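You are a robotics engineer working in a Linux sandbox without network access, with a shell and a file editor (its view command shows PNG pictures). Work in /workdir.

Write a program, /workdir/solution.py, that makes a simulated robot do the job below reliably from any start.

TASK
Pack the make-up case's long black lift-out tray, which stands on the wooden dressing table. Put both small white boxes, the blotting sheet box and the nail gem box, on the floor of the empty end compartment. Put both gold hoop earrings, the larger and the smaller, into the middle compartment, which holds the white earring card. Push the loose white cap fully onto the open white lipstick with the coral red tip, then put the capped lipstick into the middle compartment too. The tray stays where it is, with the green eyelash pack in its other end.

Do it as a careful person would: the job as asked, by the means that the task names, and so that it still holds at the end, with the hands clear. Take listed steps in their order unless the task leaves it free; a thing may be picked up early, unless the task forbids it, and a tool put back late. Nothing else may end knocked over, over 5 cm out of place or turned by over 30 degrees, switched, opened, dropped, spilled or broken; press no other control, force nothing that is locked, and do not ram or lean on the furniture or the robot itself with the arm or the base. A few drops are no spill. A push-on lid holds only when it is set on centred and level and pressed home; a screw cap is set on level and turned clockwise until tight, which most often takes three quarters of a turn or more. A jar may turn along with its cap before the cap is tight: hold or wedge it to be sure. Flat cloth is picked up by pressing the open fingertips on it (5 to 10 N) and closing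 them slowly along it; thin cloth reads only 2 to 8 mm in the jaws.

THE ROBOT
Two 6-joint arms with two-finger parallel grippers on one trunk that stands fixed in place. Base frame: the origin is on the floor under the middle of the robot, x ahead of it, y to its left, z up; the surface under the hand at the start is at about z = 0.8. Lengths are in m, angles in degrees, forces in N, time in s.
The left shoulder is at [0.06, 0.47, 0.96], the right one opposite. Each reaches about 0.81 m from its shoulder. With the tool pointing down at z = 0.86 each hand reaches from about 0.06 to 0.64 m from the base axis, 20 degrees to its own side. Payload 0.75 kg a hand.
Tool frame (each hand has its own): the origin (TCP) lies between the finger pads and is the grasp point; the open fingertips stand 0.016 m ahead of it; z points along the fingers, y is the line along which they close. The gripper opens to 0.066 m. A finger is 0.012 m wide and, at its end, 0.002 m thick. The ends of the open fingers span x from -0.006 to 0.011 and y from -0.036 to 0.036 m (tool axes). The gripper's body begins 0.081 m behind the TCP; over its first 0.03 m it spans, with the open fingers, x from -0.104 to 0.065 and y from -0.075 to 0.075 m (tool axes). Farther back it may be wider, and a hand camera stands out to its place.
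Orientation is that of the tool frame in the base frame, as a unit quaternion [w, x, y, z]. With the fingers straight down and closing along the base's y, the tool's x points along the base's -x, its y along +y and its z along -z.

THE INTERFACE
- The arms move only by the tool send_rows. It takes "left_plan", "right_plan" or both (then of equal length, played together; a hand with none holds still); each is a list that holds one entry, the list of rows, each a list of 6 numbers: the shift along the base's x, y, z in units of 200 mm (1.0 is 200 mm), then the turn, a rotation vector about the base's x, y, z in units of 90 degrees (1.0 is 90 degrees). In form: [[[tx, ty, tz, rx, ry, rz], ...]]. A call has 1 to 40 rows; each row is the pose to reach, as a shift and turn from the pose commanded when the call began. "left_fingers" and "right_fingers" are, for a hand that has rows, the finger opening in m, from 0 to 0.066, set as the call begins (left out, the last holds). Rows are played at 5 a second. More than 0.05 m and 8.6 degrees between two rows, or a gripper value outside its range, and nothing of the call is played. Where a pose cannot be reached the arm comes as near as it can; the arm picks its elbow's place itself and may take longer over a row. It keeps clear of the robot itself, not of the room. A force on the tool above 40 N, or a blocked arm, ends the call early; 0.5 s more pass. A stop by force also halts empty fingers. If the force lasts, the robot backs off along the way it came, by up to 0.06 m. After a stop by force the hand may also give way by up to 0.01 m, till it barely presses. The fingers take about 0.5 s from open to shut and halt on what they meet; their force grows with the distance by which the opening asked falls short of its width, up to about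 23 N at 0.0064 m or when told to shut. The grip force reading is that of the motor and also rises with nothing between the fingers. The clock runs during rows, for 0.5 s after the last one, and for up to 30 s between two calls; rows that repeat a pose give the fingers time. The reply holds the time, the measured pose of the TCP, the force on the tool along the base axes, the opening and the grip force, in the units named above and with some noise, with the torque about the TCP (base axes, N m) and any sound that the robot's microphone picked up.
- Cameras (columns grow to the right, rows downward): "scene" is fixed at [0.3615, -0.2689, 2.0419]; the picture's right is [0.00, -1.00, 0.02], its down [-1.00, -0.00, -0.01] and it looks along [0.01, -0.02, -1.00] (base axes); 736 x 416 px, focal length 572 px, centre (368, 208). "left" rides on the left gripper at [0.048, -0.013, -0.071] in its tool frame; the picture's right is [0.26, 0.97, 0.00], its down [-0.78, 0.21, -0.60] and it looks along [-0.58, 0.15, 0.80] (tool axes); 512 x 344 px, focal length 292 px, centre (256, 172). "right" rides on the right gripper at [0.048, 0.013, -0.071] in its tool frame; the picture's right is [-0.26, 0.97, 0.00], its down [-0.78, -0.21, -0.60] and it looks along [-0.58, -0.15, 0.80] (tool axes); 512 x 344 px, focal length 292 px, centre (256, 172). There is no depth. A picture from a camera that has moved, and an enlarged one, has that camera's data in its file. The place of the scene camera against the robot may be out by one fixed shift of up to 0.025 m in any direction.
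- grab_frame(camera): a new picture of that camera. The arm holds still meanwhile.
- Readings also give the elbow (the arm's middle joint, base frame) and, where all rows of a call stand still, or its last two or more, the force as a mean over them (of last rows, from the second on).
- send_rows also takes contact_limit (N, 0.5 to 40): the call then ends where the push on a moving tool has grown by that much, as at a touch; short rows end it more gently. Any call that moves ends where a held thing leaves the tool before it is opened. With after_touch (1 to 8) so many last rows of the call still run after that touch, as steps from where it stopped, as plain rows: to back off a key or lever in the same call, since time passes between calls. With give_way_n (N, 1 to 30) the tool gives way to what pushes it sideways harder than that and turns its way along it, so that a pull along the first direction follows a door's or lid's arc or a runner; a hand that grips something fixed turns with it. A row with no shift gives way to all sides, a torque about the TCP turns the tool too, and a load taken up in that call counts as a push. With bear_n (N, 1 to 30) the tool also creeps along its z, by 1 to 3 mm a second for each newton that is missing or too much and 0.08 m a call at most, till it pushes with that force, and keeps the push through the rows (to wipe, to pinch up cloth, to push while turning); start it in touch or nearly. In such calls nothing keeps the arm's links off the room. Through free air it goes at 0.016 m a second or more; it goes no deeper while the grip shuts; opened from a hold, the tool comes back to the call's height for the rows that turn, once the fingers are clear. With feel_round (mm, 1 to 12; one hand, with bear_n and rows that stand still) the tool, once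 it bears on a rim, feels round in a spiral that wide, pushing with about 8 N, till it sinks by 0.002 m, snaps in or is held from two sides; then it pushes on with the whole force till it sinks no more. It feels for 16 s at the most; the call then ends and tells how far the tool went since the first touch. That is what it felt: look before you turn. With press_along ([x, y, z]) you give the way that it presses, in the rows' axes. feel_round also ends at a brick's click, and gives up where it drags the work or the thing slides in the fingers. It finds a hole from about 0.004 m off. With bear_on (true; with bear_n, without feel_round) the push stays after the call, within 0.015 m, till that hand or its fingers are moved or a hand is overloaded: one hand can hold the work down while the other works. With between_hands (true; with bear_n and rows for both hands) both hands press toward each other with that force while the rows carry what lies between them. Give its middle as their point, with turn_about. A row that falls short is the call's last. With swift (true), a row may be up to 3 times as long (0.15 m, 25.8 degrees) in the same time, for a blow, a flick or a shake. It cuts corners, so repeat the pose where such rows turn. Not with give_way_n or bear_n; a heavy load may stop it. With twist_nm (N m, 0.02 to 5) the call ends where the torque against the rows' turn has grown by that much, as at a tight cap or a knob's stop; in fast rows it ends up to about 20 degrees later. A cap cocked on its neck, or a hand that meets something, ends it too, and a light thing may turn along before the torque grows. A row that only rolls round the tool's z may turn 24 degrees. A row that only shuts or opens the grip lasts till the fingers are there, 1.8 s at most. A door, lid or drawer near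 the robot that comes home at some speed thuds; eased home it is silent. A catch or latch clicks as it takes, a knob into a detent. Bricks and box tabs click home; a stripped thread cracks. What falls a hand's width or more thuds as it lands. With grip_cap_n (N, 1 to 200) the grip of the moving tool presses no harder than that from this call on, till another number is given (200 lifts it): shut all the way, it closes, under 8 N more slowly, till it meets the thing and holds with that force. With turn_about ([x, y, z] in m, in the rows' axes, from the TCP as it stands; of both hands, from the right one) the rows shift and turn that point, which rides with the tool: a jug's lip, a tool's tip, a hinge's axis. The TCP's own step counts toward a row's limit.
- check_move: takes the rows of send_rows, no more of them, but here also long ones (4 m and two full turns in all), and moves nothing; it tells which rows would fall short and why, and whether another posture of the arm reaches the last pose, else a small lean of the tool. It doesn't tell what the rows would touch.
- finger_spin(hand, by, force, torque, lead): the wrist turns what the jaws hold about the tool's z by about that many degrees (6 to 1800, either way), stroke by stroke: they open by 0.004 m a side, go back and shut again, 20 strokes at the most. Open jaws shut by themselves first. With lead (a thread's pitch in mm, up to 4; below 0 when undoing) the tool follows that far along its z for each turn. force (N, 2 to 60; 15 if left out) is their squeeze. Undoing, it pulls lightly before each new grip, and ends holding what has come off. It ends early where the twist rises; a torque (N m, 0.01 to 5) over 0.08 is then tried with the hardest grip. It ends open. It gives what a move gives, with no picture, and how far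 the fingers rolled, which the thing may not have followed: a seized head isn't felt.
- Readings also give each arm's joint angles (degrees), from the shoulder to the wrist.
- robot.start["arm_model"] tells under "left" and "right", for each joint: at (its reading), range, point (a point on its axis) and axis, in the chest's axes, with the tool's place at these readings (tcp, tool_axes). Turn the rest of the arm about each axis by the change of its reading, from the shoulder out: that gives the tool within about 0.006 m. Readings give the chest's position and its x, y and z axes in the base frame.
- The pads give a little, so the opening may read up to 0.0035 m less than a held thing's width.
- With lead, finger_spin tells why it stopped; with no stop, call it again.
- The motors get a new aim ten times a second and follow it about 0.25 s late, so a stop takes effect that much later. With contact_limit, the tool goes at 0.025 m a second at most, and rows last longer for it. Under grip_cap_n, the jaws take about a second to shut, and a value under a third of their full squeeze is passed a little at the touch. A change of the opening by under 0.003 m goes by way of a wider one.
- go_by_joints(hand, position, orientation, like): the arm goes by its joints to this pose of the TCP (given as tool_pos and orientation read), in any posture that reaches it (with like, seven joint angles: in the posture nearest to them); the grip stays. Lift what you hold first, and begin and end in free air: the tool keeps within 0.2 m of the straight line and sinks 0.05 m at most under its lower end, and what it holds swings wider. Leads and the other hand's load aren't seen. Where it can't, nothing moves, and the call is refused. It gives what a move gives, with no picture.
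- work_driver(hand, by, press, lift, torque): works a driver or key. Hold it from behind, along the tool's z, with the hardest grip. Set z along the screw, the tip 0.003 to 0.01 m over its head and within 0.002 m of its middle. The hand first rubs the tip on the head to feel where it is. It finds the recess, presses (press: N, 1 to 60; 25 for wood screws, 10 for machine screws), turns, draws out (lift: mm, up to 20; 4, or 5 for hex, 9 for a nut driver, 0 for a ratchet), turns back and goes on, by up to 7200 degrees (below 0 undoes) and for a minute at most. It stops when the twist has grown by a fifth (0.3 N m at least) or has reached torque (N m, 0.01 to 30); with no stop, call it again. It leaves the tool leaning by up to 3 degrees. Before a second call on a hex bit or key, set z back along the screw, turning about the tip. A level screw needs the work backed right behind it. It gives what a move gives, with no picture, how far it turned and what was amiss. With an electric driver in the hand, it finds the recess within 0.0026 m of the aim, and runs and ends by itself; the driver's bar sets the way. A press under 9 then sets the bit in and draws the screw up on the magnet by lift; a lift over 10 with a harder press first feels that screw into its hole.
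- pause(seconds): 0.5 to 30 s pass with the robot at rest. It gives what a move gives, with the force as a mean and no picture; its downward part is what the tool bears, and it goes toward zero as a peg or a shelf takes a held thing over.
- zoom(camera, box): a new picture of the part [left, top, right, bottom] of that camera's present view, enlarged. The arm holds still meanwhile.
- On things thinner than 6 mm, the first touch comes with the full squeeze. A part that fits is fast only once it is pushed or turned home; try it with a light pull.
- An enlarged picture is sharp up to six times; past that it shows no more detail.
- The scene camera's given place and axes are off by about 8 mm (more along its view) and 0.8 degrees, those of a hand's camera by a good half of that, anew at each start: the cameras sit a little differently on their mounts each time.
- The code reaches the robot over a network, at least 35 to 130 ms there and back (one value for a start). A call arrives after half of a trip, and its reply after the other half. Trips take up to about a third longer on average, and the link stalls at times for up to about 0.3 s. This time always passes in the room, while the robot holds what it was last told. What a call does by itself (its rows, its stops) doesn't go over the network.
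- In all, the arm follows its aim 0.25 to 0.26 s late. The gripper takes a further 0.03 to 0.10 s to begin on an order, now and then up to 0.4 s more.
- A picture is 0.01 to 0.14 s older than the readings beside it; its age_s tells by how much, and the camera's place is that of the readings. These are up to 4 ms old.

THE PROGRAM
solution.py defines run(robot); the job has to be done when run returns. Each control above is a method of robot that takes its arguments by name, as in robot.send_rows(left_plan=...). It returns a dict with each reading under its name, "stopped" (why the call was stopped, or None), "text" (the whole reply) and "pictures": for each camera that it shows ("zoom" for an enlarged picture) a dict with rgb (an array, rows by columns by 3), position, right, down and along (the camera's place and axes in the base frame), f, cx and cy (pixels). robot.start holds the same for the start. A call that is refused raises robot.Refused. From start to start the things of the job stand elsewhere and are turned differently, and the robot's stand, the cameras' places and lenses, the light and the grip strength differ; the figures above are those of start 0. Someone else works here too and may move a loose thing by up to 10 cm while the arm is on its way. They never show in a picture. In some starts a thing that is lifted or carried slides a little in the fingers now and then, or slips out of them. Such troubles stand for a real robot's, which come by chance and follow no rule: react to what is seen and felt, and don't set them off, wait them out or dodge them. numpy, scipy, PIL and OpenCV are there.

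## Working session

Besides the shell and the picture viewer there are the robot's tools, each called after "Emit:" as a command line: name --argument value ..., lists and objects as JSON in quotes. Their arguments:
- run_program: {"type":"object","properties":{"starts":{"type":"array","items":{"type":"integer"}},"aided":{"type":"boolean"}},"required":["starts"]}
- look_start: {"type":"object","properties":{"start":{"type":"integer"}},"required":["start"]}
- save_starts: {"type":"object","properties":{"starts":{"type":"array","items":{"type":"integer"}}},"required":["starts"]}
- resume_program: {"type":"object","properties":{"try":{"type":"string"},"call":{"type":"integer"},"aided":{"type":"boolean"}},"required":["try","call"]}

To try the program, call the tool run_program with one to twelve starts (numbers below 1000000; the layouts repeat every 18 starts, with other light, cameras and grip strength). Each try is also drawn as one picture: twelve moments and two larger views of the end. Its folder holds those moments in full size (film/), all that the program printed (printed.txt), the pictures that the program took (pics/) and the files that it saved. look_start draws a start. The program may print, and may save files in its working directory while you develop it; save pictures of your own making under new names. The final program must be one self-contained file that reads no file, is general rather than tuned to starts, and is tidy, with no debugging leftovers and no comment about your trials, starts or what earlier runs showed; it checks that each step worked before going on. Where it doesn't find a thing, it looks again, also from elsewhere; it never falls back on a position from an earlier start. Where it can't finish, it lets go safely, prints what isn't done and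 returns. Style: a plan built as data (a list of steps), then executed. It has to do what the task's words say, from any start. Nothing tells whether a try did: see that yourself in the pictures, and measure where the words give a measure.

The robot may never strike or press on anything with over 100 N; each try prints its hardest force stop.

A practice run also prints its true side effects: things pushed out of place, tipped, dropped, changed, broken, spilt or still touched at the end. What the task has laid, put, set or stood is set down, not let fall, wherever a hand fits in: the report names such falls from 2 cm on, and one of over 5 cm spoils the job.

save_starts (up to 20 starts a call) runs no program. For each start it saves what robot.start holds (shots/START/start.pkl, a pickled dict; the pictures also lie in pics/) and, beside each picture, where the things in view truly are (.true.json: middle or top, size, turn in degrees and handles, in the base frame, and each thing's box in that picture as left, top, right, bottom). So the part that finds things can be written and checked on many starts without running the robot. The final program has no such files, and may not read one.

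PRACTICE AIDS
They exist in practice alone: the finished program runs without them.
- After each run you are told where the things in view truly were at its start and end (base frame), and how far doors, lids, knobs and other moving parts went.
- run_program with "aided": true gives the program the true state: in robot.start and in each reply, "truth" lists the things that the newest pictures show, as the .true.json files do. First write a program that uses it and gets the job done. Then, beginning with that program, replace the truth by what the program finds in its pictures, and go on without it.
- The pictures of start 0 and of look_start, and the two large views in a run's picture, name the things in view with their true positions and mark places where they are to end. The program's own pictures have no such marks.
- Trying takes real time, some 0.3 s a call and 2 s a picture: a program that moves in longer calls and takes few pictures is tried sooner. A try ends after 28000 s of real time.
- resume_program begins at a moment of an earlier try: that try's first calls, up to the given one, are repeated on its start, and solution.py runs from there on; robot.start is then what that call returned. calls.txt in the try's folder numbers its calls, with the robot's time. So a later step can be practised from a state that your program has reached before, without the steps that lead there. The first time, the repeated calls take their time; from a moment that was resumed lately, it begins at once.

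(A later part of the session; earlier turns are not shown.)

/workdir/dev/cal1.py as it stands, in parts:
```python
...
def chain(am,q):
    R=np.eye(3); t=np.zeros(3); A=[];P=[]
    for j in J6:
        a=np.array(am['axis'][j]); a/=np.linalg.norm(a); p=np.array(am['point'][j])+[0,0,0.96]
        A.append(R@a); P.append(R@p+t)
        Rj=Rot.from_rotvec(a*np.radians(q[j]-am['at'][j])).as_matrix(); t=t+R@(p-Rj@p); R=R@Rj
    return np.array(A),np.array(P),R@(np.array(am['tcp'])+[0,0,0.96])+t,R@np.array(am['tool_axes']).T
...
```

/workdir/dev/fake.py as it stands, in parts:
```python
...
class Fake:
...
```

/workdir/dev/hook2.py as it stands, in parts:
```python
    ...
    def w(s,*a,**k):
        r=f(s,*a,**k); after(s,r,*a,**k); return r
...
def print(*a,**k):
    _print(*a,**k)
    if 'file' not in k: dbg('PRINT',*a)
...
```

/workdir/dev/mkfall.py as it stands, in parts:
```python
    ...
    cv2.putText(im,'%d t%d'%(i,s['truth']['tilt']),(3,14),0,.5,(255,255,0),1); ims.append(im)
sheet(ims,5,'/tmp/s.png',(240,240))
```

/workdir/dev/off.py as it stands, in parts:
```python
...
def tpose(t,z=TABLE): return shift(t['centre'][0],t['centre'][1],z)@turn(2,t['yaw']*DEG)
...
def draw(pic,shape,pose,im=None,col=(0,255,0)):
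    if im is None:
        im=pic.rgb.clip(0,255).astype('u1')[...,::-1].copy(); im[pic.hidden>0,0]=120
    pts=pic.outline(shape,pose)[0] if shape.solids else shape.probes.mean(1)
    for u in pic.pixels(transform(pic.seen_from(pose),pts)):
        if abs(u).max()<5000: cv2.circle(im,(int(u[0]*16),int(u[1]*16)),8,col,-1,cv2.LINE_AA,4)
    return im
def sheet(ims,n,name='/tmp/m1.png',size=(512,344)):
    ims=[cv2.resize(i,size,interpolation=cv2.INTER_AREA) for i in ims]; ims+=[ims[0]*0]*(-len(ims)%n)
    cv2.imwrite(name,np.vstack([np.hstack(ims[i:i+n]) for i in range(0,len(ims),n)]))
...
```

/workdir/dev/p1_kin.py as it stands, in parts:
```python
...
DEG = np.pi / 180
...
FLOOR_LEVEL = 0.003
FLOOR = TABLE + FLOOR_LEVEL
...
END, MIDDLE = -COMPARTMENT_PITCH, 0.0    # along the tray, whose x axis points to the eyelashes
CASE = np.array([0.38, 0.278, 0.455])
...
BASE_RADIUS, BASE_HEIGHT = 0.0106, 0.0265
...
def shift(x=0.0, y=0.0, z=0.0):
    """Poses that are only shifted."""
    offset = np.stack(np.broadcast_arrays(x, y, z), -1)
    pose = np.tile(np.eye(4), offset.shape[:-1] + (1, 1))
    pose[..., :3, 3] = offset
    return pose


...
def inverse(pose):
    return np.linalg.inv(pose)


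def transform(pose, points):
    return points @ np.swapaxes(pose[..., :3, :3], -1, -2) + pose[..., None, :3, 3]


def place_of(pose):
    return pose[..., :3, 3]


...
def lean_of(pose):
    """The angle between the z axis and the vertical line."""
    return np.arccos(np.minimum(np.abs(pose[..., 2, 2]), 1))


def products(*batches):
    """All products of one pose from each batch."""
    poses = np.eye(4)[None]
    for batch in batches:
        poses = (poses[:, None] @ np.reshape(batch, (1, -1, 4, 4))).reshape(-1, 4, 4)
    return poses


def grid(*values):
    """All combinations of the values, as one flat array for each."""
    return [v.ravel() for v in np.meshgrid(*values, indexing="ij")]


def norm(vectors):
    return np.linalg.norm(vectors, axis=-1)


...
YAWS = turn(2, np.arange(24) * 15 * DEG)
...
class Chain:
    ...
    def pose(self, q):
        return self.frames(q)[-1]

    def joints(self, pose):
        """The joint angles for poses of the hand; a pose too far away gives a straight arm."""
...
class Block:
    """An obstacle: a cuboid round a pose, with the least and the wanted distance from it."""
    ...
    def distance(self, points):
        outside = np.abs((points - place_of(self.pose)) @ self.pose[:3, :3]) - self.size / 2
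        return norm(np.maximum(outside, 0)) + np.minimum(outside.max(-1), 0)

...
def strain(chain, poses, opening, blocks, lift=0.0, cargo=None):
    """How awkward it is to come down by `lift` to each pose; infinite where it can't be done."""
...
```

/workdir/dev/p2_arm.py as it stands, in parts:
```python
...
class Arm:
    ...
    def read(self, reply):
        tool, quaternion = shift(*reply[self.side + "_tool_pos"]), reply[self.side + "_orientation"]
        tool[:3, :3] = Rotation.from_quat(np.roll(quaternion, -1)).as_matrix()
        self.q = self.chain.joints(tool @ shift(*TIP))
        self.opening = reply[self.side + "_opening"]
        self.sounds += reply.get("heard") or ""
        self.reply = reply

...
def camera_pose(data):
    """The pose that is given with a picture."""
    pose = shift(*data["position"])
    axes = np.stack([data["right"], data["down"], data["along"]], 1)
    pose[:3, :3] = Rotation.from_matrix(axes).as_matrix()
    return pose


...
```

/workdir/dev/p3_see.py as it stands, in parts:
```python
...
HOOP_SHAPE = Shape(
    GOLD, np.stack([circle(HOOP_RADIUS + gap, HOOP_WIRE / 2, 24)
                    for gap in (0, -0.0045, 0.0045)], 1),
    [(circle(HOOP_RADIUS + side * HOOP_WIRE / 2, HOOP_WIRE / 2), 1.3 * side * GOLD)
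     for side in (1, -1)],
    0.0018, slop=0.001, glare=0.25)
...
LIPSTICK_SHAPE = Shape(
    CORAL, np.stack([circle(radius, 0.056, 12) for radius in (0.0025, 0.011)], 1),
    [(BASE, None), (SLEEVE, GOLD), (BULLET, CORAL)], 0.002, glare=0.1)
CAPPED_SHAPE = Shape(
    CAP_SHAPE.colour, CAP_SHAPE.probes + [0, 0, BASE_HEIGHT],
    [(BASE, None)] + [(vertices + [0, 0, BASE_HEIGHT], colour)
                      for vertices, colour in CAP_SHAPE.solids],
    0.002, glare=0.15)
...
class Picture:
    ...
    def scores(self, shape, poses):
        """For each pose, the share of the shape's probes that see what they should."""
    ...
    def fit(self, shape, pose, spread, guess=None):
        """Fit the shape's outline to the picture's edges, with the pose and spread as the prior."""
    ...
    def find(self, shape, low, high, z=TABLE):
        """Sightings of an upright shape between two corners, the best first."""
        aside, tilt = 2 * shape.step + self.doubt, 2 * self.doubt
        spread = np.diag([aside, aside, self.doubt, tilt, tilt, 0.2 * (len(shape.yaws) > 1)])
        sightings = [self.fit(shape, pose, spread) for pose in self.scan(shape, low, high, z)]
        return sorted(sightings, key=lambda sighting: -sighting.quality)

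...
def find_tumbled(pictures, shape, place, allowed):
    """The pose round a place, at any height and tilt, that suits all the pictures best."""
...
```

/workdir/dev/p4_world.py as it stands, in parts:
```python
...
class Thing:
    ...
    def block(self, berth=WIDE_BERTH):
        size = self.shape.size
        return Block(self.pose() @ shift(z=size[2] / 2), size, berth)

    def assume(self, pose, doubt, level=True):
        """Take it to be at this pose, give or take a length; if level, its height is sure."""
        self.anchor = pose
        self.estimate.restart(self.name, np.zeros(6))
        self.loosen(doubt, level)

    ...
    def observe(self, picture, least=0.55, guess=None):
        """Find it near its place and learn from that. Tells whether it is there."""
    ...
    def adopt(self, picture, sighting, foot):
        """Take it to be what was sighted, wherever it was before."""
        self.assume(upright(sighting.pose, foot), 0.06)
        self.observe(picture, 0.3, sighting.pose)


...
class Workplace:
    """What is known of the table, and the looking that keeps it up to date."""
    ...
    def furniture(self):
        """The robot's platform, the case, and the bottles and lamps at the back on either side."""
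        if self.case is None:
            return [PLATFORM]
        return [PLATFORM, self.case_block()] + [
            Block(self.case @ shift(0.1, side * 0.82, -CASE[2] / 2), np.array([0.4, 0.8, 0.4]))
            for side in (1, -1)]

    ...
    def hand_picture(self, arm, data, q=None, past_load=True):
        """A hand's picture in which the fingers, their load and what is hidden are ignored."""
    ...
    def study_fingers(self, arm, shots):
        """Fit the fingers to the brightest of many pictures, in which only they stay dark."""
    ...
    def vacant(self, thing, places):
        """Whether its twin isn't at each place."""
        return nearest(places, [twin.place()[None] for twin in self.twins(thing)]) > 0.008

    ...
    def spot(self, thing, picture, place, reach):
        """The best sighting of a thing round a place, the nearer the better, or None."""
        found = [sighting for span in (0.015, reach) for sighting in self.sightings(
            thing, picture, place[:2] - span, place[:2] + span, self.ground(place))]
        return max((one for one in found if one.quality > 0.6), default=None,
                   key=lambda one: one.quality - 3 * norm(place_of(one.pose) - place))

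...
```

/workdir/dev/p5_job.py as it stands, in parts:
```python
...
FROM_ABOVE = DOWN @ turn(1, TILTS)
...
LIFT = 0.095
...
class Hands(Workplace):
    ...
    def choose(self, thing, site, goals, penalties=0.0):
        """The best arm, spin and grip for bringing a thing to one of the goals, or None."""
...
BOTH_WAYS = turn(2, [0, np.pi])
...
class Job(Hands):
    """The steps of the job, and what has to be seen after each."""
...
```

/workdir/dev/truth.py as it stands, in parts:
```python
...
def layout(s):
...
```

```bash
cd /workdir/runs/032_start101; awk '/STEP put the second hoop/{f=1} f' debug.txt | cut -c1-190 | head -40; cd /workdir/dev; cat off.py truth.py fake.py | head -90; ls
```

```text
[174 263] === STEP put the second hoop into the middle compartment
[174 263] search second hoop
[177 269]   sightings second hoop left [('1.03/1.00', 590.0, 122.0, 797.0), ('0.26/1.00', 583.0, 249.0, 798.0)]
[177 269]   obs left second hoop OK 1.03/1.00 moved [-2.1  0.9 -0. ] at [588.4 122.4 800. ] err [-2.6 -0.6 -1.3] tyaw -165 yaw -0 ttilt 0 lean 0
[177 269]   in second hoop False [-197.8  170.1    0. ] 102.0
[177 269]   in first hoop True [-11.2  21.8   3. ] 102.0
[177 269]   in second hoop False [-197.8  170.1    0. ] 102.0
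[177 269]   choose second hoop ('left', 'lean 20', array([-32.89,  62.57,  46.05,   7.61,  52.51, -21.52]))
[177 269] pick_up second hoop 
[179 272]   obs left second hoop OK 1.01/0.41 moved [ 1.2 -0.7  0. ] at [589.7 121.7 800. ] err [-1.3 -1.3 -1.3] tyaw -165 yaw -0 ttilt 0 lean 0
[180 273]     fingers 0.022 -> 0.0222 0.1 z 895.9
[182 275]   obs left second hoop NO 0.00/0.65 moved [-0.  0.  0.] at [589.7 121.7 800. ] err [-93.3  14.7  -1.3] tyaw -162 yaw -0 ttilt 0 lean 0
[182 275] TROUBLE in pick_up the second hoop isn't seen where it was
[182 275] PRINT While trying to put the second hoop into the middle compartment: the second hoop isn't seen where it was.
[182 275] recover
[184 278]     fingers 0.066 -> 0.066 0.2 z 901.6
[184 278] === STEP put the first box into the end compartment
[184 278] search first box
[186 282]   sightings first box left [('0.85/0.81', 446.0, 70.0, 803.0)]
[186 282]   obs left first box OK 0.77/0.99 moved [-0.  -0.2  0. ] at [446.7  70.4 803. ] err [-3.3 -0.6  0. ] tyaw 79 yaw 78 ttilt 0 lean 0
[186 282]   in first box True [-117.7   42.     3. ] -179.6
[186 282]   in second box True [-120.5  -20.8    3. ] 180.0
[186 282] === done
[186 282] === STEP push the first box aside
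[186 282] search first box
[188 285]   sightings first box left [('1.00/0.68', 448.0, 72.0, 803.0)]
[188 285]   obs left first box OK 1.00/0.68 moved [ 0. -0.  0.] at [447.5  71.7 803. ] err [-2.5  0.7  0. ] tyaw 79 yaw 79 ttilt 0 lean 0
[188 285]   in first box True [-119.1   42.6    3. ] -179.5
[188 285] === done
[188 285] === STEP put the second box into the end compartment
[188 285] search second box
[190 287]   sightings second box left [('0.73/1.00', 385.0, 86.0, 804.0), ('0.54/0.92', 390.0, 108.0, 804.0)]
[190 287]   obs left second box OK 0.74/1.00 moved [-0.3  0.1  0. ] at [385.   85.5 803. ] err [-3.   0.5  0. ] tyaw -102 yaw 78 ttilt 0 lean 0
[190 287]   in first box True [-119.1   42.6    3. ] -179.5
[190 287]   in second box True [-119.7  -21.6    3. ] 179.8
[190 287] === done
[190 287] === STEP put the first hoop into the middle compartment
[190 287] search first hoop
[193 293]   sightings first hoop right [('1.16/1.00', 403.0, -30.0, 809.0)]
[193 293]   obs right first hoop OK 1.19/1.00 moved [1.8 1.3 0. ] at [405.4 -29.  803. ] err [-2.6  1.  -1.3] tyaw 39 yaw 0 ttilt 0 lean 0
"""offline helpers: load parts, replay logged pictures"""
from scipy.optimize import least_squares
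import sys,pickle,time,glob; sys.path.insert(0,'/workdir/dev')
exec(''.join(open(f'/workdir/dev/{p}.py').read() for p in('p1_kin','p2_arm','p3_see','p4_world')))
np.set_printoptions(precision=2,suppress=True,linewidth=190)
def tname(t): return t['name'] if t['name']!='hoop earring' else 'hoop%d'%round(t['size'][0]*1000)
def tpose(t,z=TABLE): return shift(t['centre'][0],t['centre'][1],z)@turn(2,t['yaw']*DEG)
def loadrun(run):
    L=pickle.load(open(f'/workdir/runs/{run}/log.pkl','rb')); T={}; P=[]; tag=''; last=L[0][2]
    for n,k,r,*_ in L:
        for t in r.get('truth',[]): T.setdefault(tname(t),t)
        if n=='tag': tag=k
        if 'left_opening' in r: last=r
        if n in('grab_frame','zoom'): P.append((tag,k['camera'],n=='zoom',list(r['pictures'].values())[0],last))
    class R: start=L[0][2]
    return R,T,P
def draw(pic,shape,pose,im=None,col=(0,255,0)):
    if im is None:
        im=pic.rgb.clip(0,255).astype('u1')[...,::-1].copy(); im[pic.hidden>0,0]=120
    pts=pic.outline(shape,pose)[0] if shape.solids else shape.probes.mean(1)
    for u in pic.pixels(transform(pic.seen_from(pose),pts)):
        if abs(u).max()<5000: cv2.circle(im,(int(u[0]*16),int(u[1]*16)),8,col,-1,cv2.LINE_AA,4)
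    return im
def sheet(ims,n,name='/tmp/m1.png',size=(512,344)):
    ims=[cv2.resize(i,size,interpolation=cv2.INTER_AREA) for i in ims]; ims+=[ims[0]*0]*(-len(ims)%n)
    cv2.imwrite(name,np.vstack([np.hstack(ims[i:i+n]) for i in range(0,len(ims),n)]))
def handpic(arm,data,opening=None):
    q=arm.chain.joints(camera_pose(data)@inverse(arm.given_mount))
    p=Picture(arm.side,data,lambda: arm.pose(q)@arm.mount()); p.q=q
    if opening is not None:
        for sd in(1,-1): p.hide(arm.pose(q),finger_body(opening,sd,[0,.06]))
    return p
def scenepic(est,data):
    g=camera_pose(data); return Picture('scene',data,lambda: g@twist(est['scene']))
def fitfingers(a,D):
    pic=Picture(a.side,dict(D[0],rgb=np.max([d['rgb'] for d in D],0)),a.mount); N=np.diag(np.r_[[.0001]*3,[.1*DEG]*3]**2); pr=lambda: inverse(a.mount())
    for i in range(3):
        s=pic.track(fingers_shape(OPEN),np.eye(4),np.linalg.cholesky(a.estimate.doubt(pr,[a.side],N)))
        if s.matched>.6: a.estimate.update(pr,[a.side],N,pic.seen_from(s.pose),s.covariance); return
    print('no fingers')
SH={'blotting sheet box':BOX_SHAPE,'nail gem box':BOX_SHAPE,'hoop60':HOOP_SHAPE,'hoop62':HOOP_SHAPE,'lipstick cap':CAP_SHAPE,'lipstick':LIPSTICK_SHAPE}
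def calib(run,h,n=8,verbose=True):
    R,T,P=loadrun(run); est=Filter(); a=Arm(R,h,est); D=[p[3] for p in P if p[1]==h and p[0] in('cal','') and not p[2]][:n]
    if len(D)<6: return None
    tray=Thing('tray',TRAY_SHAPE,est); card=Thing('card',CARD_SHAPE,est); tray.assume(tpose(T['lift-out tray']),.02); card.assume(tpose(T['earring card'],TABLE+.003),.02)
    fitfingers(a,D); out=''
    for d in D:
        pic=handpic(a,d,OPEN); b=inverse(tray.pose())@a.pose(pic.q); ok=tray.observe(pic); pic.blocks=tray_walls(tray.pose()); ok2=card.observe(pic)
        out+=' %.2f/%.2f:%.1f'%(tray.sighting.quality,card.sighting.quality,norm(difference(b,inverse(tray.pose())@a.pose(pic.q))[:3])*1e3)
    if verbose: print(run,h,out)
    return a,tray,card,T,P
def logpics(run):
    L=pickle.load(open(f'/workdir/runs/{run}/log.pkl','rb')); P={}
    for i,(n,k,r) in enumerate(L):
        if n in('grab_frame','zoom'):
            d=dict(list(r['pictures'].values())[0]); d['rgb']=cv2.imdecode(d['rgb'],1)[...,::-1].copy(); d['camera']=k['camera']; d['meta']=k.get('meta'); d['truth']=r.get('truth'); P[i]=d
    return P
def metapic(d,hide_held=False):
    m=d['meta']; p=Picture(d['camera'],d,lambda: m['cam'],.002)
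    for sd in(1,-1): p.hide(m['hand'],finger_body(m['opening'],sd,[0,.06]))
    p.blocks=tray_walls(m['things']['tray']@shift(z=-TRIM_HEIGHT/2)); return p
import json,pickle,numpy as np
def layout(s):
    T={}
    for c in ('scene','left','right'):
        for x in json.load(open(f'/workdir/shots/{s}/pics/000_{c}.true.json'))['things']:
            n=x['name']
            if n=='hoop earring': n='hoop%d'%round(x['size'][0]*1000)
            T[n]=x
    if 'lipstick cap' not in T: 
        l=T['make-up case left latch']['centre']; T['lipstick cap']={'centre':[l[0]-.262,l[1]-.166,.823],'yaw':0}
    c=T['lipstick cap']['centre']; T['case']={'centre':[c[0]+.402,c[1]+.168,.965],'yaw':0}
    return T
def start(s): return pickle.load(open(f'/workdir/shots/{s}/start.pkl','rb'))
"""crude kinematic stand-in robot for smoke tests (no pictures of its own)"""
import pickle,json,numpy as np
from scipy.spatial.transform import Rotation as R
class Fake:
    class Refused(Exception): pass
    def __init__(s,n):
        s.start=pickle.load(open(f'/workdir/shots/{n}/start.pkl','rb')); s.start['truth']=sum([json.load(open(f'/workdir/shots/{n}/pics/000_{c}.true.json'))['things'] for c in('scene','left','right')],[]); s.r=dict(s.start); s.t=0
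    def send_rows(s,**k):
        for h in('left','right'):
            if h+'_plan' in k:
                rows=np.array(k[h+'_plan'][0]); d=np.diff(np.r_[np.zeros((1,6)),rows],axis=0); assert len(rows)<=40 and np.linalg.norm(d[:,:3],axis=1).max()<.25 and np.linalg.norm(d[:,3:],axis=1).max()<8.6/90
                s.r=dict(s.r); s.r[h+'_tool_pos']=list(np.array(s.r[h+'_tool_pos'])+rows[-1,:3]*.2); s.t+=len(rows)*.2+.6; s.r['time']=s.t
                s.r[h+'_orientation']=list(np.roll((R.from_rotvec(rows[-1,3:]*np.pi/2)*R.from_quat(np.roll(s.r[h+'_orientation'],-1))).as_quat(),1))
        return s.r
    def grab_frame(s,camera): return dict(stopped=None,pictures=s.start['pictures'])
    def zoom(s,camera,box): return dict(stopped=None,pictures={'zoom':s.start['pictures'][camera]})
base0.py
build.sh
cal0.py
cal1.py
ed.py
fake.py
fric0.py
fric1.py
fric2.py
gather.py
hook.py
hook0.py
hook2.py
mkfall.py
mkset.py
off.py
p1_kin.py
p2_arm.py
p3_see.py
p4_world.py
p5_job.py
sh.py
sim.py
t_cal2.py
t_cal3.py
t_cal4.py
t_cal5.py
t_cp.py
t_cp2.py
t_desc.py
t_dim.py
t_f3.py
t_fall.py
t_fing.py
t_fing2.py
t_held.py
t_k.py
t_look.py
t_plan0.py
t_plan1.py
t_reg.py
t_scene.py
t_see0.py
t_show.py
t_sl.py
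t_sl2.py
t_slip.py
t_st.py
t_w1.py
truth.py
v.py
x_cap.py
x_deep.py
x_drop.py
x_hoop.py
x_inj.py
```

```bash
cd /workdir/dev; cat > t_reach.py <<'E'
"""where can a moved thing not be taken?"""
from off import *
exec(open('/workdir/dev/p5_job.py').read())
from truth import *
from fake import Fake
NAMES=dict(zip(['first box','second box','first hoop','second hoop','cap','lipstick'],['blotting sheet box','nail gem box','hoop60','hoop62','lipstick cap','lipstick']))
def setup(s):
    T=layout(s); j=Job(Fake(s)); j.case=tpose(T['case'])@shift(z=.2275); j.tray.assume(tpose(T['lift-out tray']),.001); j.card.assume(tpose(T.get('earring card',T['lift-out tray']),FLOOR),.001)
    hands = products(j.tray.pose() @ shift([END, MIDDLE], 0, 0.02), YAWS, FROM_ABOVE)
    for a in j.arms: a.calibrated=strain(a.chain,hands,0.0,j.furniture(),LIFT).min()<4
    true={n:tpose(T[t]) for n,t in NAMES.items()}
    return j,T,true
def can(j,n):
    t=j.things[n]
    if 'box' in n:
        return j.choose(t,j.tray,shift(END,0,FLOOR_LEVEL)@BOTH_WAYS) or j.choose(t,j.tray,products(shift(*grid([-0.006, 0.006], [-0.01, 0.01], [FLOOR_LEVEL])), BOTH_WAYS))
    if 'hoop' in n: return j.choose(t,j.tray,products(shift(0,[-.024,.024],.006),YAWS[::2]))
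    l=j.things['lipstick']; l.shape=LIPSTICK_SHAPE
    c=j.choose(j.things['cap'],l,shift(z=BASE_HEIGHT)@YAWS)
    l.shape=CAPPED_SHAPE; a=j.things['cap'].anchor; j.things['cap'].anchor=None
    d=c and j.choose(l,j.tray,products(shift(0,[-.03,.03],.003),YAWS[::2])); j.things['cap'].anchor=a; l.shape=LIPSTICK_SHAPE
    return d
def places(j,T,true,n,dists=(.06,.095),dirs=12):
    r=.045 if 'box' in n else .031 if 'hoop' in n else .012
    for d in dists:
        for a in np.arange(dirs)*2*np.pi/dirs:
            p=shift(d*np.cos(a),d*np.sin(a))@true[n]; x=place_of(p)
            if j.tray.block().distance(x)>r+.005 and Block(j.case,CASE).distance(x)>r+.005 and x[0]>T['lipstick cap']['centre'][0]-.07+r and all(norm(x-place_of(true[m]))>r+(.045 if 'box' in m else .03 if 'hoop' in m else .012) for m in true if m!=n): yield p
if __name__=='__main__':
    tot=Counter(); bad=Counter()
    for s in eval(sys.argv[1]):
        j,T,true=setup(s); out=[]
        for n in NAMES:
            for m in NAMES: j.things[m].assume(true[m],.001)
            done=['box'] if 'hoop' in n else [] if 'box' in n else ['box','hoop']
            for m in NAMES:
                if any(k in m for k in done): j.things[m].anchor=None
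            for p in places(j,T,true,n):
                j.things[n].assume(p,.001); k=n.split()[-1]; tot[k]+=1
                if not can(j,n):
                    bad[k]+=1; x=place_of(p); out.append('%s(%.2f,%.2f case %.0f tray %.0f reach %.2f)'%(k,*x[:2],1e3*Block(j.case,CASE).distance(x),1e3*j.tray.block().distance(x),min(norm(x[:2]-a.chain.shoulder[:2]) for a in j.ready_arms)))
        print(s,''.join(a.side[0] for a in j.ready_arms),' '.join(out),flush=True)
    print(tot,bad)
E
(OMP_NUM_THREADS=1 python t_reach.py 'range(0,9)' > /tmp/r1.txt &  OMP_NUM_THREADS=1 python t_reach.py 'range(9,18)' > /tmp/r2.txt; wait); cat /tmp/r1.txt /tmp/r2.txt
```

```text
0 r 
1 lr box(0.39,0.25 case 166 tray 53 reach 0.40) box(0.52,0.45 case 345 tray 282 reach 0.46)
2 lr box(0.25,0.43 case 396 tray 214 reach 0.19) box(0.25,0.26 case 281 tray 63 reach 0.28) hoop(0.43,0.09 case 50 tray 37 reach 0.53)
3 lr hoop(0.73,-0.24 case 120 tray 381 reach 0.71) hoop(0.72,-0.19 case 73 tray 352 reach 0.71) hoop(0.68,-0.16 case 38 tray 309 reach 0.69)
4 lr box(0.34,0.16 case 210 tray 50 reach 0.42) hoop(0.67,0.07 case 62 tray 260 reach 0.73)
5 lr 
6 lr 
7 l hoop(0.70,0.21 case 71 tray 330 reach 0.70)
8 lr box(0.58,0.20 case 240 tray 168 reach 0.59) box(0.57,0.24 case 288 tray 199 reach 0.56) hoop(0.64,0.06 case 101 tray 172 reach 0.71) hoop(0.61,0.01 case 49 tray 142 reach 0.72) hoop(0.63,0.03 case 71 tray 164 reach 0.72) hoop(0.67,0.06 case 101 tray 207 reach 0.74) hoop(0.66,0.01 case 53 tray 194 reach 0.76)
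Counter({'hoop': 332, 'box': 258, 'lipstick': 182, 'cap': 144}) Counter({'hoop': 11, 'box': 7})
9 lr box(0.32,0.18 case 204 tray 52 reach 0.39)
10 lr hoop(0.61,0.04 case 36 tray 171 reach 0.70) cap(0.22,-0.27 case 264 tray 44 reach 0.25)
11 lr box(0.46,0.18 case 144 tray 53 reach 0.49) hoop(0.69,0.12 case 66 tray 199 reach 0.72)
12 lr hoop(0.48,-0.01 case 52 tray 40 reach 0.62)
13 lr hoop(0.59,0.02 case 60 tray 177 reach 0.70)
14 lr hoop(0.48,0.04 case 52 tray 41 reach 0.60)
15 lr box(0.51,0.30 case 290 tray 138 reach 0.49) hoop(0.66,0.07 case 59 tray 258 reach 0.72)
16 lr cap(0.22,-0.27 case 264 tray 29 reach 0.25)
17 lr hoop(0.57,0.02 case 65 tray 147 reach 0.68) hoop(0.56,0.05 case 95 tray 141 reach 0.66) hoop(0.54,0.07 case 117 tray 125 reach 0.62) hoop(0.51,0.08 case 125 tray 102 reach 0.60) hoop(0.46,0.05 case 97 tray 42 reach 0.58) hoop(0.61,0.02 case 65 tray 182 reach 0.71) hoop(0.60,0.07 case 112 tray 174 reach 0.67) hoop(0.56,0.10 case 147 tray 154 reach 0.62) hoop(0.51,0.12 case 160 tray 124 reach 0.57) hoop(0.43,0.07 case 124 tray 40 reach 0.55)
Counter({'hoop': 292, 'box': 232, 'lipstick': 175, 'cap': 121}) Counter({'hoop': 16, 'box': 3, 'cap': 2})
```

```bash
cd /workdir/dev; ls -d ../runs/02[6-9]* | sed 's/.*runs.//' | tr '\n' ' '; cat x_deep.py; cat > t_ring.py <<'E'
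from off import *
import re
for run in sorted(glob.glob('/workdir/runs/0[23]*/debug.txt')):
    L=open(run).read().split('\n')
    if not any('RING' in l for l in L): continue
    log=None
    for i,l in enumerate(L):
        if 'choose' in l and 'hoop' in l: ch=l.split('(')[1][:19] if '(' in l else ''
        if '  way [' in l: way=[np.array(eval(x)) for x in re.findall(r'array\((\[.*?\])\)',l)]
        if 'RING fingers (0.008' in l:
            f=lambda l:[np.array(x.split(),float) for x in re.findall(r'\[([-\d\. ]+)\]',l)[1:]]
            R=[f(x) for x in L[max(0,i-3):i+8] if 'RING' in x][:4]
            if len(R)<4: continue
            c,t=R[0]; rad=(t-way[-1])[:2]; rad/=norm(rad); tan=np.array([-rad[1],rad[0]]); e=(c-way[-1])[:2]
            print(run.split('/')[-2],ch,'err rad %.1f tan %.1f'%(e@rad,e@tan),'z',c[2],'tipz',t[2],'| moved open %.1f down %.1f shut %.1f'%tuple(norm((b[0]-a[0])[:2]) for a,b in zip(R,R[1:])),'hand drift rad %.1f tan %.1f'%((R[2][1]-R[1][1])[:2]@rad,(R[2][1]-R[1][1])[:2]@tan),'dir %.0f'%(np.arctan2(abs(rad[0]),-np.sign(way[-1][1])*rad[1])/DEG))
E
python t_ring.py
```

```text
026_start31 027_start31 028_start22 028_start34 028_start39 028_start42 028_start44 028_start45 028_start47 028_start48 028_start49 028_start50 029_start22 029_start34 
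def experiment(robot):
    job=Job(robot); job.get_ready(); execute(job,PLAN[3:5]); job.withdraw()
run=hooked(experiment)Traceback (most recent call last):
  File "/workdir/dev/t_ring.py", line 14, in <module>
    c,t=R[0]; rad=(t-way[-1])[:2]; rad/=norm(rad); tan=np.array([-rad[1],rad[0]]); e=(c-way[-1])[:2]
                     ^^^
NameError: name 'way' is not defined
```

```bash
cd /workdir/dev; sed -i "s/    log=None/    way=None/; s/if len(R)<4: continue/if len(R)<4 or way is None: continue/" t_ring.py; python t_ring.py
```

```text
030_start22 'left', 'lean 25',  err rad 1.6 tan -8.7 z 53.0 tipz 54.3 | moved open 0.0 down 0.9 shut 5.0 hand drift rad -0.3 tan 1.4 dir 15
030_start22 'right', 'lean 0',  err rad -2.2 tan -1.5 z 53.0 tipz 49.9 | moved open 0.0 down 0.0 shut 0.0 hand drift rad -0.1 tan 0.8 dir 40
030_start29 'left', 'lean 20',  err rad 0.5 tan 2.3 z 54.0 tipz 53.8 | moved open 0.0 down 0.0 shut 1.0 hand drift rad -0.7 tan -2.3 dir 49
030_start29 'right', 'lean 0',  err rad 0.6 tan 4.3 z 53.0 tipz 50.6 | moved open 0.0 down 0.0 shut 4.5 hand drift rad 1.3 tan -1.5 dir 63
030_start33 'right', 'lean 0',  err rad -4.0 tan 2.0 z 57.0 tipz 57.3 | moved open 0.0 down 1.4 shut 1.4 hand drift rad 0.4 tan 0.5 dir 60
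030_start33 'left', 'lean 25',  err rad 3.7 tan -2.2 z 54.0 tipz 54.4 | moved open 1.0 down 0.0 shut 1.0 hand drift rad 1.2 tan -1.2 dir 84
030_start34 'right', 'lean 0',  err rad -1.2 tan 1.0 z 53.0 tipz 51.2 | moved open 0.0 down 0.0 shut 1.0 hand drift rad -0.6 tan -1.5 dir 43
030_start34 'left', 'lean 0', a err rad 3.1 tan -2.9 z 55.0 tipz 53.1 | moved open 0.0 down 0.0 shut 2.0 hand drift rad -1.6 tan 1.0 dir 52
030_start36 'right', 'lean 0',  err rad -1.5 tan -5.0 z 54.0 tipz 52.0 | moved open 0.0 down 1.4 shut 5.0 hand drift rad 0.1 tan 3.0 dir 35
030_start36 'right', 'lean 5',  err rad 0.9 tan 0.8 z 54.0 tipz 52.2 | moved open 1.0 down 1.4 shut 1.0 hand drift rad 2.7 tan -0.3 dir 62
030_start39 'left', 'lean 0', a err rad -0.2 tan 0.6 z 54.0 tipz 52.1 | moved open 0.0 down 0.9 shut 2.3 hand drift rad -2.1 tan -0.3 dir 30
030_start39 'right', 'lean 25', err rad -0.6 tan -6.8 z 56.0 tipz 58.4 | moved open 0.0 down 24.1 shut 0.0 hand drift rad 1.1 tan -0.0 dir 81
030_start39 'left', 'lean 15',  err rad -2.4 tan 2.1 z 54.0 tipz 49.9 | moved open 1.0 down 0.0 shut 1.0 hand drift rad -0.6 tan -1.5 dir 69
030_start40 'left', 'lean 25',  err rad 1.9 tan -0.3 z 53.0 tipz 54.3 | moved open 0.0 down 1.4 shut 2.0 hand drift rad 2.7 tan -2.0 dir 69
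030_start40 'right', 'lean 0',  err rad -2.8 tan -1.0 z 53.0 tipz 51.4 | moved open 0.0 down 0.0 shut 2.2 hand drift rad 0.9 tan 0.8 dir 38
030_start43 'left', 'lean 25',  err rad 0.9 tan -0.3 z 56.0 tipz 54.1 | moved open 1.0 down 0.0 shut 3.5 hand drift rad -1.4 tan 0.4 dir 18
030_start43 'left', 'lean 5', a err rad 0.1 tan 1.6 z 54.0 tipz 53.2 | moved open 1.0 down 0.0 shut 1.4 hand drift rad -0.1 tan -0.9 dir 33
030_start46 'left', 'lean 10',  err rad 0.9 tan 0.3 z 53.0 tipz 51.6 | moved open 0.9 down 0.0 shut 1.4 hand drift rad -1.5 tan 1.8 dir 28
030_start46 'right', 'lean 0',  err rad 2.5 tan 5.5 z 53.0 tipz 49.5 | moved open 0.0 down 0.0 shut 5.4 hand drift rad -1.4 tan -0.9 dir 61
030_start50 'left', 'lean 10',  err rad 0.4 tan -2.7 z 53.0 tipz 52.6 | moved open 0.0 down 0.0 shut 2.0 hand drift rad 0.3 tan -0.1 dir 30
030_start50 'right', 'lean 5',  err rad -0.5 tan -0.3 z 55.0 tipz 52.9 | moved open 1.4 down 1.0 shut 1.0 hand drift rad 0.1 tan -1.3 dir 47
032_start101 'right', 'lean 0',  err rad 2.9 tan -0.5 z 54.0 tipz 51.3 | moved open 0.0 down 1.0 shut 2.0 hand drift rad -1.5 tan 1.0 dir 57
```

Emit:
save_starts --starts '[101]'

```text
shots/101: start.pkl, pics/000_scene.true.json, pics/000_right.true.json, pics/000_left.true.json
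```

```bash
cd /workdir/dev; cat ../runs/031_start101/pics/282_left.json; echo; cat t_fall.py; cat x_inj.py
```

```text
{"position": [0.3186, 0.0209, 1.0081], "right": [-0.8668, 0.4984, 0.0101], "down": [0.4071, 0.6961, 0.5914], "along": [0.2878, 0.5168, -0.8063], "f": 292.4, "cx": 256.0, "cy": 172.0, "age_s": 0.115}
from off import *
S=pickle.load(open('/tmp/fall.pkl','rb')); rng=np.random.default_rng(int(sys.argv[1])); K=int(sys.argv[2]); ims=[]
for i,s in enumerate(S):
    P=[]
    for d in s['pics'][:K]:
        d=dict(d); d['rgb']=cv2.imdecode(d['rgb'],1)[...,::-1]; P.append(metapic(d))
    m=d['meta']; t=s['truth']; c=np.array(t['centre']); off=place_of(m['things']['tray'])[:2]-np.array(m['truth']['lift-out tray']['centre'][:2]); c[:2]+=off
    tw=[np.array(v['centre'])+np.r_[off,0] for k,v in m['truth'].items() if k.startswith('hoop') and k!=tname(t)]
    t0=time.time(); pose=find_tumbled(P,HOOP_SHAPE,c+rng.uniform(-.04,.04,3),lambda p: np.min([norm(p-w) for w in tw]+[np.ones(len(p))],0)>.012)
    G=[p.fit(HOOP_SHAPE,pose,np.diag([.002,.002,.002,.05,.05,0])) for p in P]
    dirs=np.array([(place_of(p.locate())-c)/norm(place_of(p.locate())-c) for p in P])
    print(i,'err',((place_of(pose)+pose[:3,2]*.0013-c)*1e3).round(1),'tilt %.0f/%d'%(lean_of(pose)/DEG,t['tilt']),'scores',np.array([p.scores(HOOP_SHAPE,pose[None])[0] for p in P]),'q',np.array([g.quality for g in G]),'parallax %.0f'%(np.arccos((dirs@dirs.T).min())/DEG),'%.0fs'%(time.time()-t0),flush=True)

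_pu=Hands.pick_up; DROPS=Counter(); RNG=None
def pick_up(job,thing,choice):
    global RNG
    arm=_pu(job,thing,choice); st=job.robot.start
    if RNG is None: RNG=np.random.default_rng(int(abs(st['left_tool_pos'][0])*1e4)+int(abs(st['right_contact_force'][0])*10)+5)
    if thing.shape is HOOP_SHAPE and DROPS[thing.name]<2:
        DROPS[thing.name]+=1
        for _ in range(40):
            goals=shift(RNG.uniform(-.2,.2),RNG.uniform(-.065,.065),.06)@YAWS
            try: g=job.best_goal(arm,job.tray,goals); break
            except Trouble: pass
        job.travel(arm,shift(z=.04)@job.tray.pose()@g@inverse(arm.hold))
        arm.set_fingers(.02); arm.set_fingers(0); dbg('INJECT',mm(place_of(g))); job.check_hold(arm)
    return arm
Hands.pick_up=pick_up
```

```bash
cd /workdir/dev; cat > t_101.py <<'E'
from off import *
import json
from truth import *
from fake import Fake
D='/workdir/runs/031_start101/pics/'
def load(n):
    d=json.load(open(D+n+'.json')); d['rgb']=cv2.imread(D+n+'.png')[...,::-1].copy(); return d
T=layout(101); w=Workplace(Fake(101)); w.case=tpose(T['case'])@shift(z=.2275); w.tray.assume(tpose(T['lift-out tray']),.002); w.card.assume(tpose(T['earring card'],FLOOR),.002)
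arms=dict(zip(('left','right'),w.arms))
def pic(n):
    a=arms[n.split('_')[1]]; d=load(n); return w.hand_picture(a,d,a.chain.joints(camera_pose(d)@inverse(a.given_mount)))
for side,ns in (('left','013 017 019 022 024 026 029 031'),('right','035 039 041 044 048 050 052 055')):
    ns=[n+'_'+side for n in ns.split()]; a=arms[side]
    print([w.card.observe(pic(n),.75) for n in ns], w.study_fingers(a,[load(n) for n in ns])); a.calibrated=True
    print([w.tray.observe(pic(n),.65) for n in ns])
h1=w.things['first hoop']; h2=w.things['second hoop']; p=pic('252_right'); g=p.find(HOOP_SHAPE,[.35,-.1],[.45,.02],FLOOR)[0]; h1.adopt(p,g,FLOOR); print(h1.place(),g.quality)
P=[pic(n) for n in '282_left 284_left 286_left 290_right 292_right 295_left 297_left'.split()]
place=transform(w.tray.pose(),np.array([[-.0595,.058,.02]]))[0]; h2.assume(shift(*place[:2],FLOOR),.004); h2.fallen=True
if __name__=='__main__':
  print(place)
  for k in (3,5,7):
    for rep in range(3):
        t0=time.time(); pose=find_tumbled(P[:k],HOOP_SHAPE,place,lambda at: w.vacant(h2,at)); spread=np.diag(np.repeat([0.002, 0.05], 3))
        print(k,place_of(pose)*1e3,'tilt %.0f'%(lean_of(pose)/DEG),np.array([p.scores(HOOP_SHAPE,pose[None])[0] for p in P]),np.array([p.fit(HOOP_SHAPE,pose,spread).quality for p in P]),'%.0fs'%(time.time()-t0))
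E
python t_101.py
```

```text
[np.True_, np.True_, np.True_, np.True_, np.True_, np.True_, np.True_, np.True_] True
[np.True_, np.True_, np.True_, np.True_, np.True_, np.True_, np.True_, np.True_]
[np.True_, np.True_, np.True_, np.True_, np.True_, np.True_, np.True_, np.True_] True
[np.True_, np.False_, np.True_, np.True_, np.False_, np.False_, np.False_, np.True_]
[ 0.41 -0.03  0.8 ] 1.2359361880772461
[0.45 0.01 0.82]
3 [437.14  28.79 836.45] tilt 33 [ 0.51  0.81  0.78 -0.03 -0.11  0.2   0.06] [0.89 1.07 1.17 1.15 1.12 0.98 0.79] 10s
3 [438.19  28.84 835.03] tilt 32 [ 0.52  0.76  0.8  -0.08 -0.14 -0.02  0.06] [0.88 1.08 1.17 1.19 1.05 1.   0.79] 10s
3 [437.81  28.88 835.8 ] tilt 33 [ 0.48  0.81  0.8  -0.06 -0.12  0.07  0.05] [0.89 1.1  1.15 1.2  1.12 1.   0.79] 10s
5 [436.96  28.72 839.77] tilt 33 [0.36 0.63 0.88 0.71 0.44 0.28 0.11] [1.1  1.1  1.13 1.12 1.25 1.   0.81] 14s
5 [437.43  28.77 839.53] tilt 32 [0.35 0.63 0.9  0.73 0.45 0.07 0.1 ] [1.08 1.1  1.13 1.15 1.21 0.97 0.74] 14s
5 [437.66  28.85 839.4 ] tilt 33 [0.3  0.69 0.88 0.75 0.41 0.09 0.08] [1.06 1.08 1.15 1.16 1.21 0.99 0.8 ] 14s
7 [435.53  28.74 840.2 ] tilt 33 [0.4  0.69 0.78 0.48 0.36 0.55 0.26] [1.1  1.08 1.15 1.17 1.25 1.   0.94] 18s
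7 [435.42  28.65 839.89] tilt 33 [0.46 0.78 0.76 0.44 0.36 0.57 0.28] [1.08 1.09 1.15 1.15 1.22 1.   0.94] 19s
7 [436.43  28.4  840.42] tilt 33 [0.35 0.68 0.87 0.63 0.45 0.46 0.18] [1.1  1.1  1.14 1.15 1.25 0.99 0.95] 18s
```

```bash
cd /workdir/dev; cat > t_101b.py <<'E'
from t_101 import *
p=P[3]; g=w.spot(h1,p,h1.place(),.14); h1.adopt(p,g,FLOOR); print(h1.place()*1e3)
Q=P[4:7]
for rep in range(6):
    t0=time.time(); pose=find_tumbled(Q,HOOP_SHAPE,place,lambda at: w.vacant(h2,at)); spread=np.diag(np.repeat([0.002, 0.05], 3))
    print(place_of(pose)*1e3,'tilt %.0f'%(lean_of(pose)/DEG),np.array([p.scores(HOOP_SHAPE,pose[None])[0] for p in Q]),np.array([p.fit(HOOP_SHAPE,pose,spread).quality for p in Q]),'%.0fs'%(time.time()-t0))
E
python t_101b.py
```

```text
[np.True_, np.True_, np.True_, np.True_, np.True_, np.True_, np.True_, np.True_] True
[np.True_, np.True_, np.True_, np.True_, np.True_, np.True_, np.True_, np.True_]
[np.True_, np.True_, np.True_, np.True_, np.True_, np.True_, np.True_, np.True_] True
[np.True_, np.False_, np.True_, np.True_, np.False_, np.False_, np.False_, np.True_]
[ 0.41 -0.03  0.8 ] 1.2359361880772461
[413.6  -29.97 803.  ]
[413.17 -24.12 813.52] tilt 4 [0.03 0.79 0.67] [1.24 1.02 1.09] 6s
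[413.1  -24.5  813.49] tilt 5 [0.05 0.79 0.67] [1.23 1.02 1.09] 7s
[413.13 -24.35 813.07] tilt 4 [0.05 0.78 0.68] [1.21 1.04 1.1 ] 7s
[412.97 -24.47 813.63] tilt 4 [0.04 0.78 0.68] [1.22 1.03 1.1 ] 6s
[413.16 -24.78 813.34] tilt 5 [0.04 0.8  0.66] [1.23 1.04 1.07] 6s
[413.17 -24.5  813.87] tilt 6 [0.04 0.79 0.67] [1.2  1.03 1.09] 7s
```

```bash
cd /workdir/dev; cat > t_101c.py <<'E'
from t_101 import *
ims=[]
for n in '334_right 382_right 393_right 396_left 398_left 401_right 403_right 405_right 409_left 412_right 414_right 417_left 420_right 423_right 425_right'.split():
    p=pic(n); G=p.find(HOOP_SHAPE,[.3,-.15],[.5,.1],FLOOR); im=p.rgb.clip(0,255).astype('u1')[...,::-1].copy()
    for g in G:
        if g.quality>.55: draw(p,HOOP_SHAPE,g.pose,im)
    ims.append(cv2.putText(im,n,(3,16),0,.6,(0,255,255),2))
    print(n,[('%.2f/%.2f'%(g.matched,g.in_view),*(place_of(g.pose)*1e3).round().tolist()) for g in G])
sheet(ims,4,'/tmp/s.png',(448,301))
E
python t_101c.py | tail -15
```

```text
334_right [('1.16/1.00', 406.0, -51.0, 808.0)]
382_right [('1.23/1.00', 405.0, -50.0, 808.0), ('0.05/0.44', 462.0, 64.0, 803.0), ('0.05/0.32', 474.0, 57.0, 803.0)]
393_right [('1.24/1.00', 406.0, -49.0, 809.0), ('0.14/0.35', 466.0, 53.0, 802.0)]
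396_left [('0.97/1.00', 405.0, -47.0, 808.0), ('0.47/0.48', 459.0, 31.0, 802.0), ('0.62/0.31', 468.0, 47.0, 803.0), ('0.20/0.33', 474.0, 26.0, 803.0)]
398_left [('1.03/1.00', 406.0, -48.0, 812.0), ('0.56/0.39', 469.0, 45.0, 803.0)]
401_right [('0.94/1.00', 405.0, -49.0, 808.0), ('0.13/0.78', 374.0, -5.0, 803.0), ('1.33/0.01', 492.0, 62.0, 803.0)]
403_right [('1.21/1.00', 408.0, -50.0, 810.0), ('0.63/0.49', 443.0, 41.0, 803.0), ('0.11/0.64', 448.0, 66.0, 803.0)]
405_right [('1.20/1.00', 408.0, -50.0, 808.0), ('0.64/0.38', 442.0, 46.0, 804.0), ('0.11/0.64', 444.0, 72.0, 802.0), ('0.09/0.61', 431.0, 70.0, 801.0)]
409_left [('1.19/0.96', 406.0, -46.0, 808.0), ('0.58/0.44', 468.0, 40.0, 803.0), ('0.46/0.56', 458.0, 28.0, 803.0), ('0.23/0.32', 480.0, 29.0, 802.0)]
412_right [('0.87/1.00', 406.0, -49.0, 807.0), ('0.83/0.25', 459.0, 42.0, 803.0), ('0.34/0.57', 472.0, 76.0, 803.0)]
414_right [('1.22/1.00', 406.0, -49.0, 809.0), ('0.00/0.00', 471.0, 48.0, 803.0)]
417_left [('0.92/1.00', 406.0, -47.0, 808.0), ('0.55/0.37', 467.0, 51.0, 803.0), ('0.14/0.34', 470.0, 19.0, 802.0)]
420_right [('0.87/0.92', 407.0, -50.0, 806.0)]
423_right [('0.98/1.00', 405.0, -49.0, 807.0), ('0.18/0.52', 464.0, 80.0, 803.0)]
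425_right [('1.01/1.00', 405.0, -50.0, 807.0), ('0.87/0.29', 453.0, 44.0, 803.0)]
```

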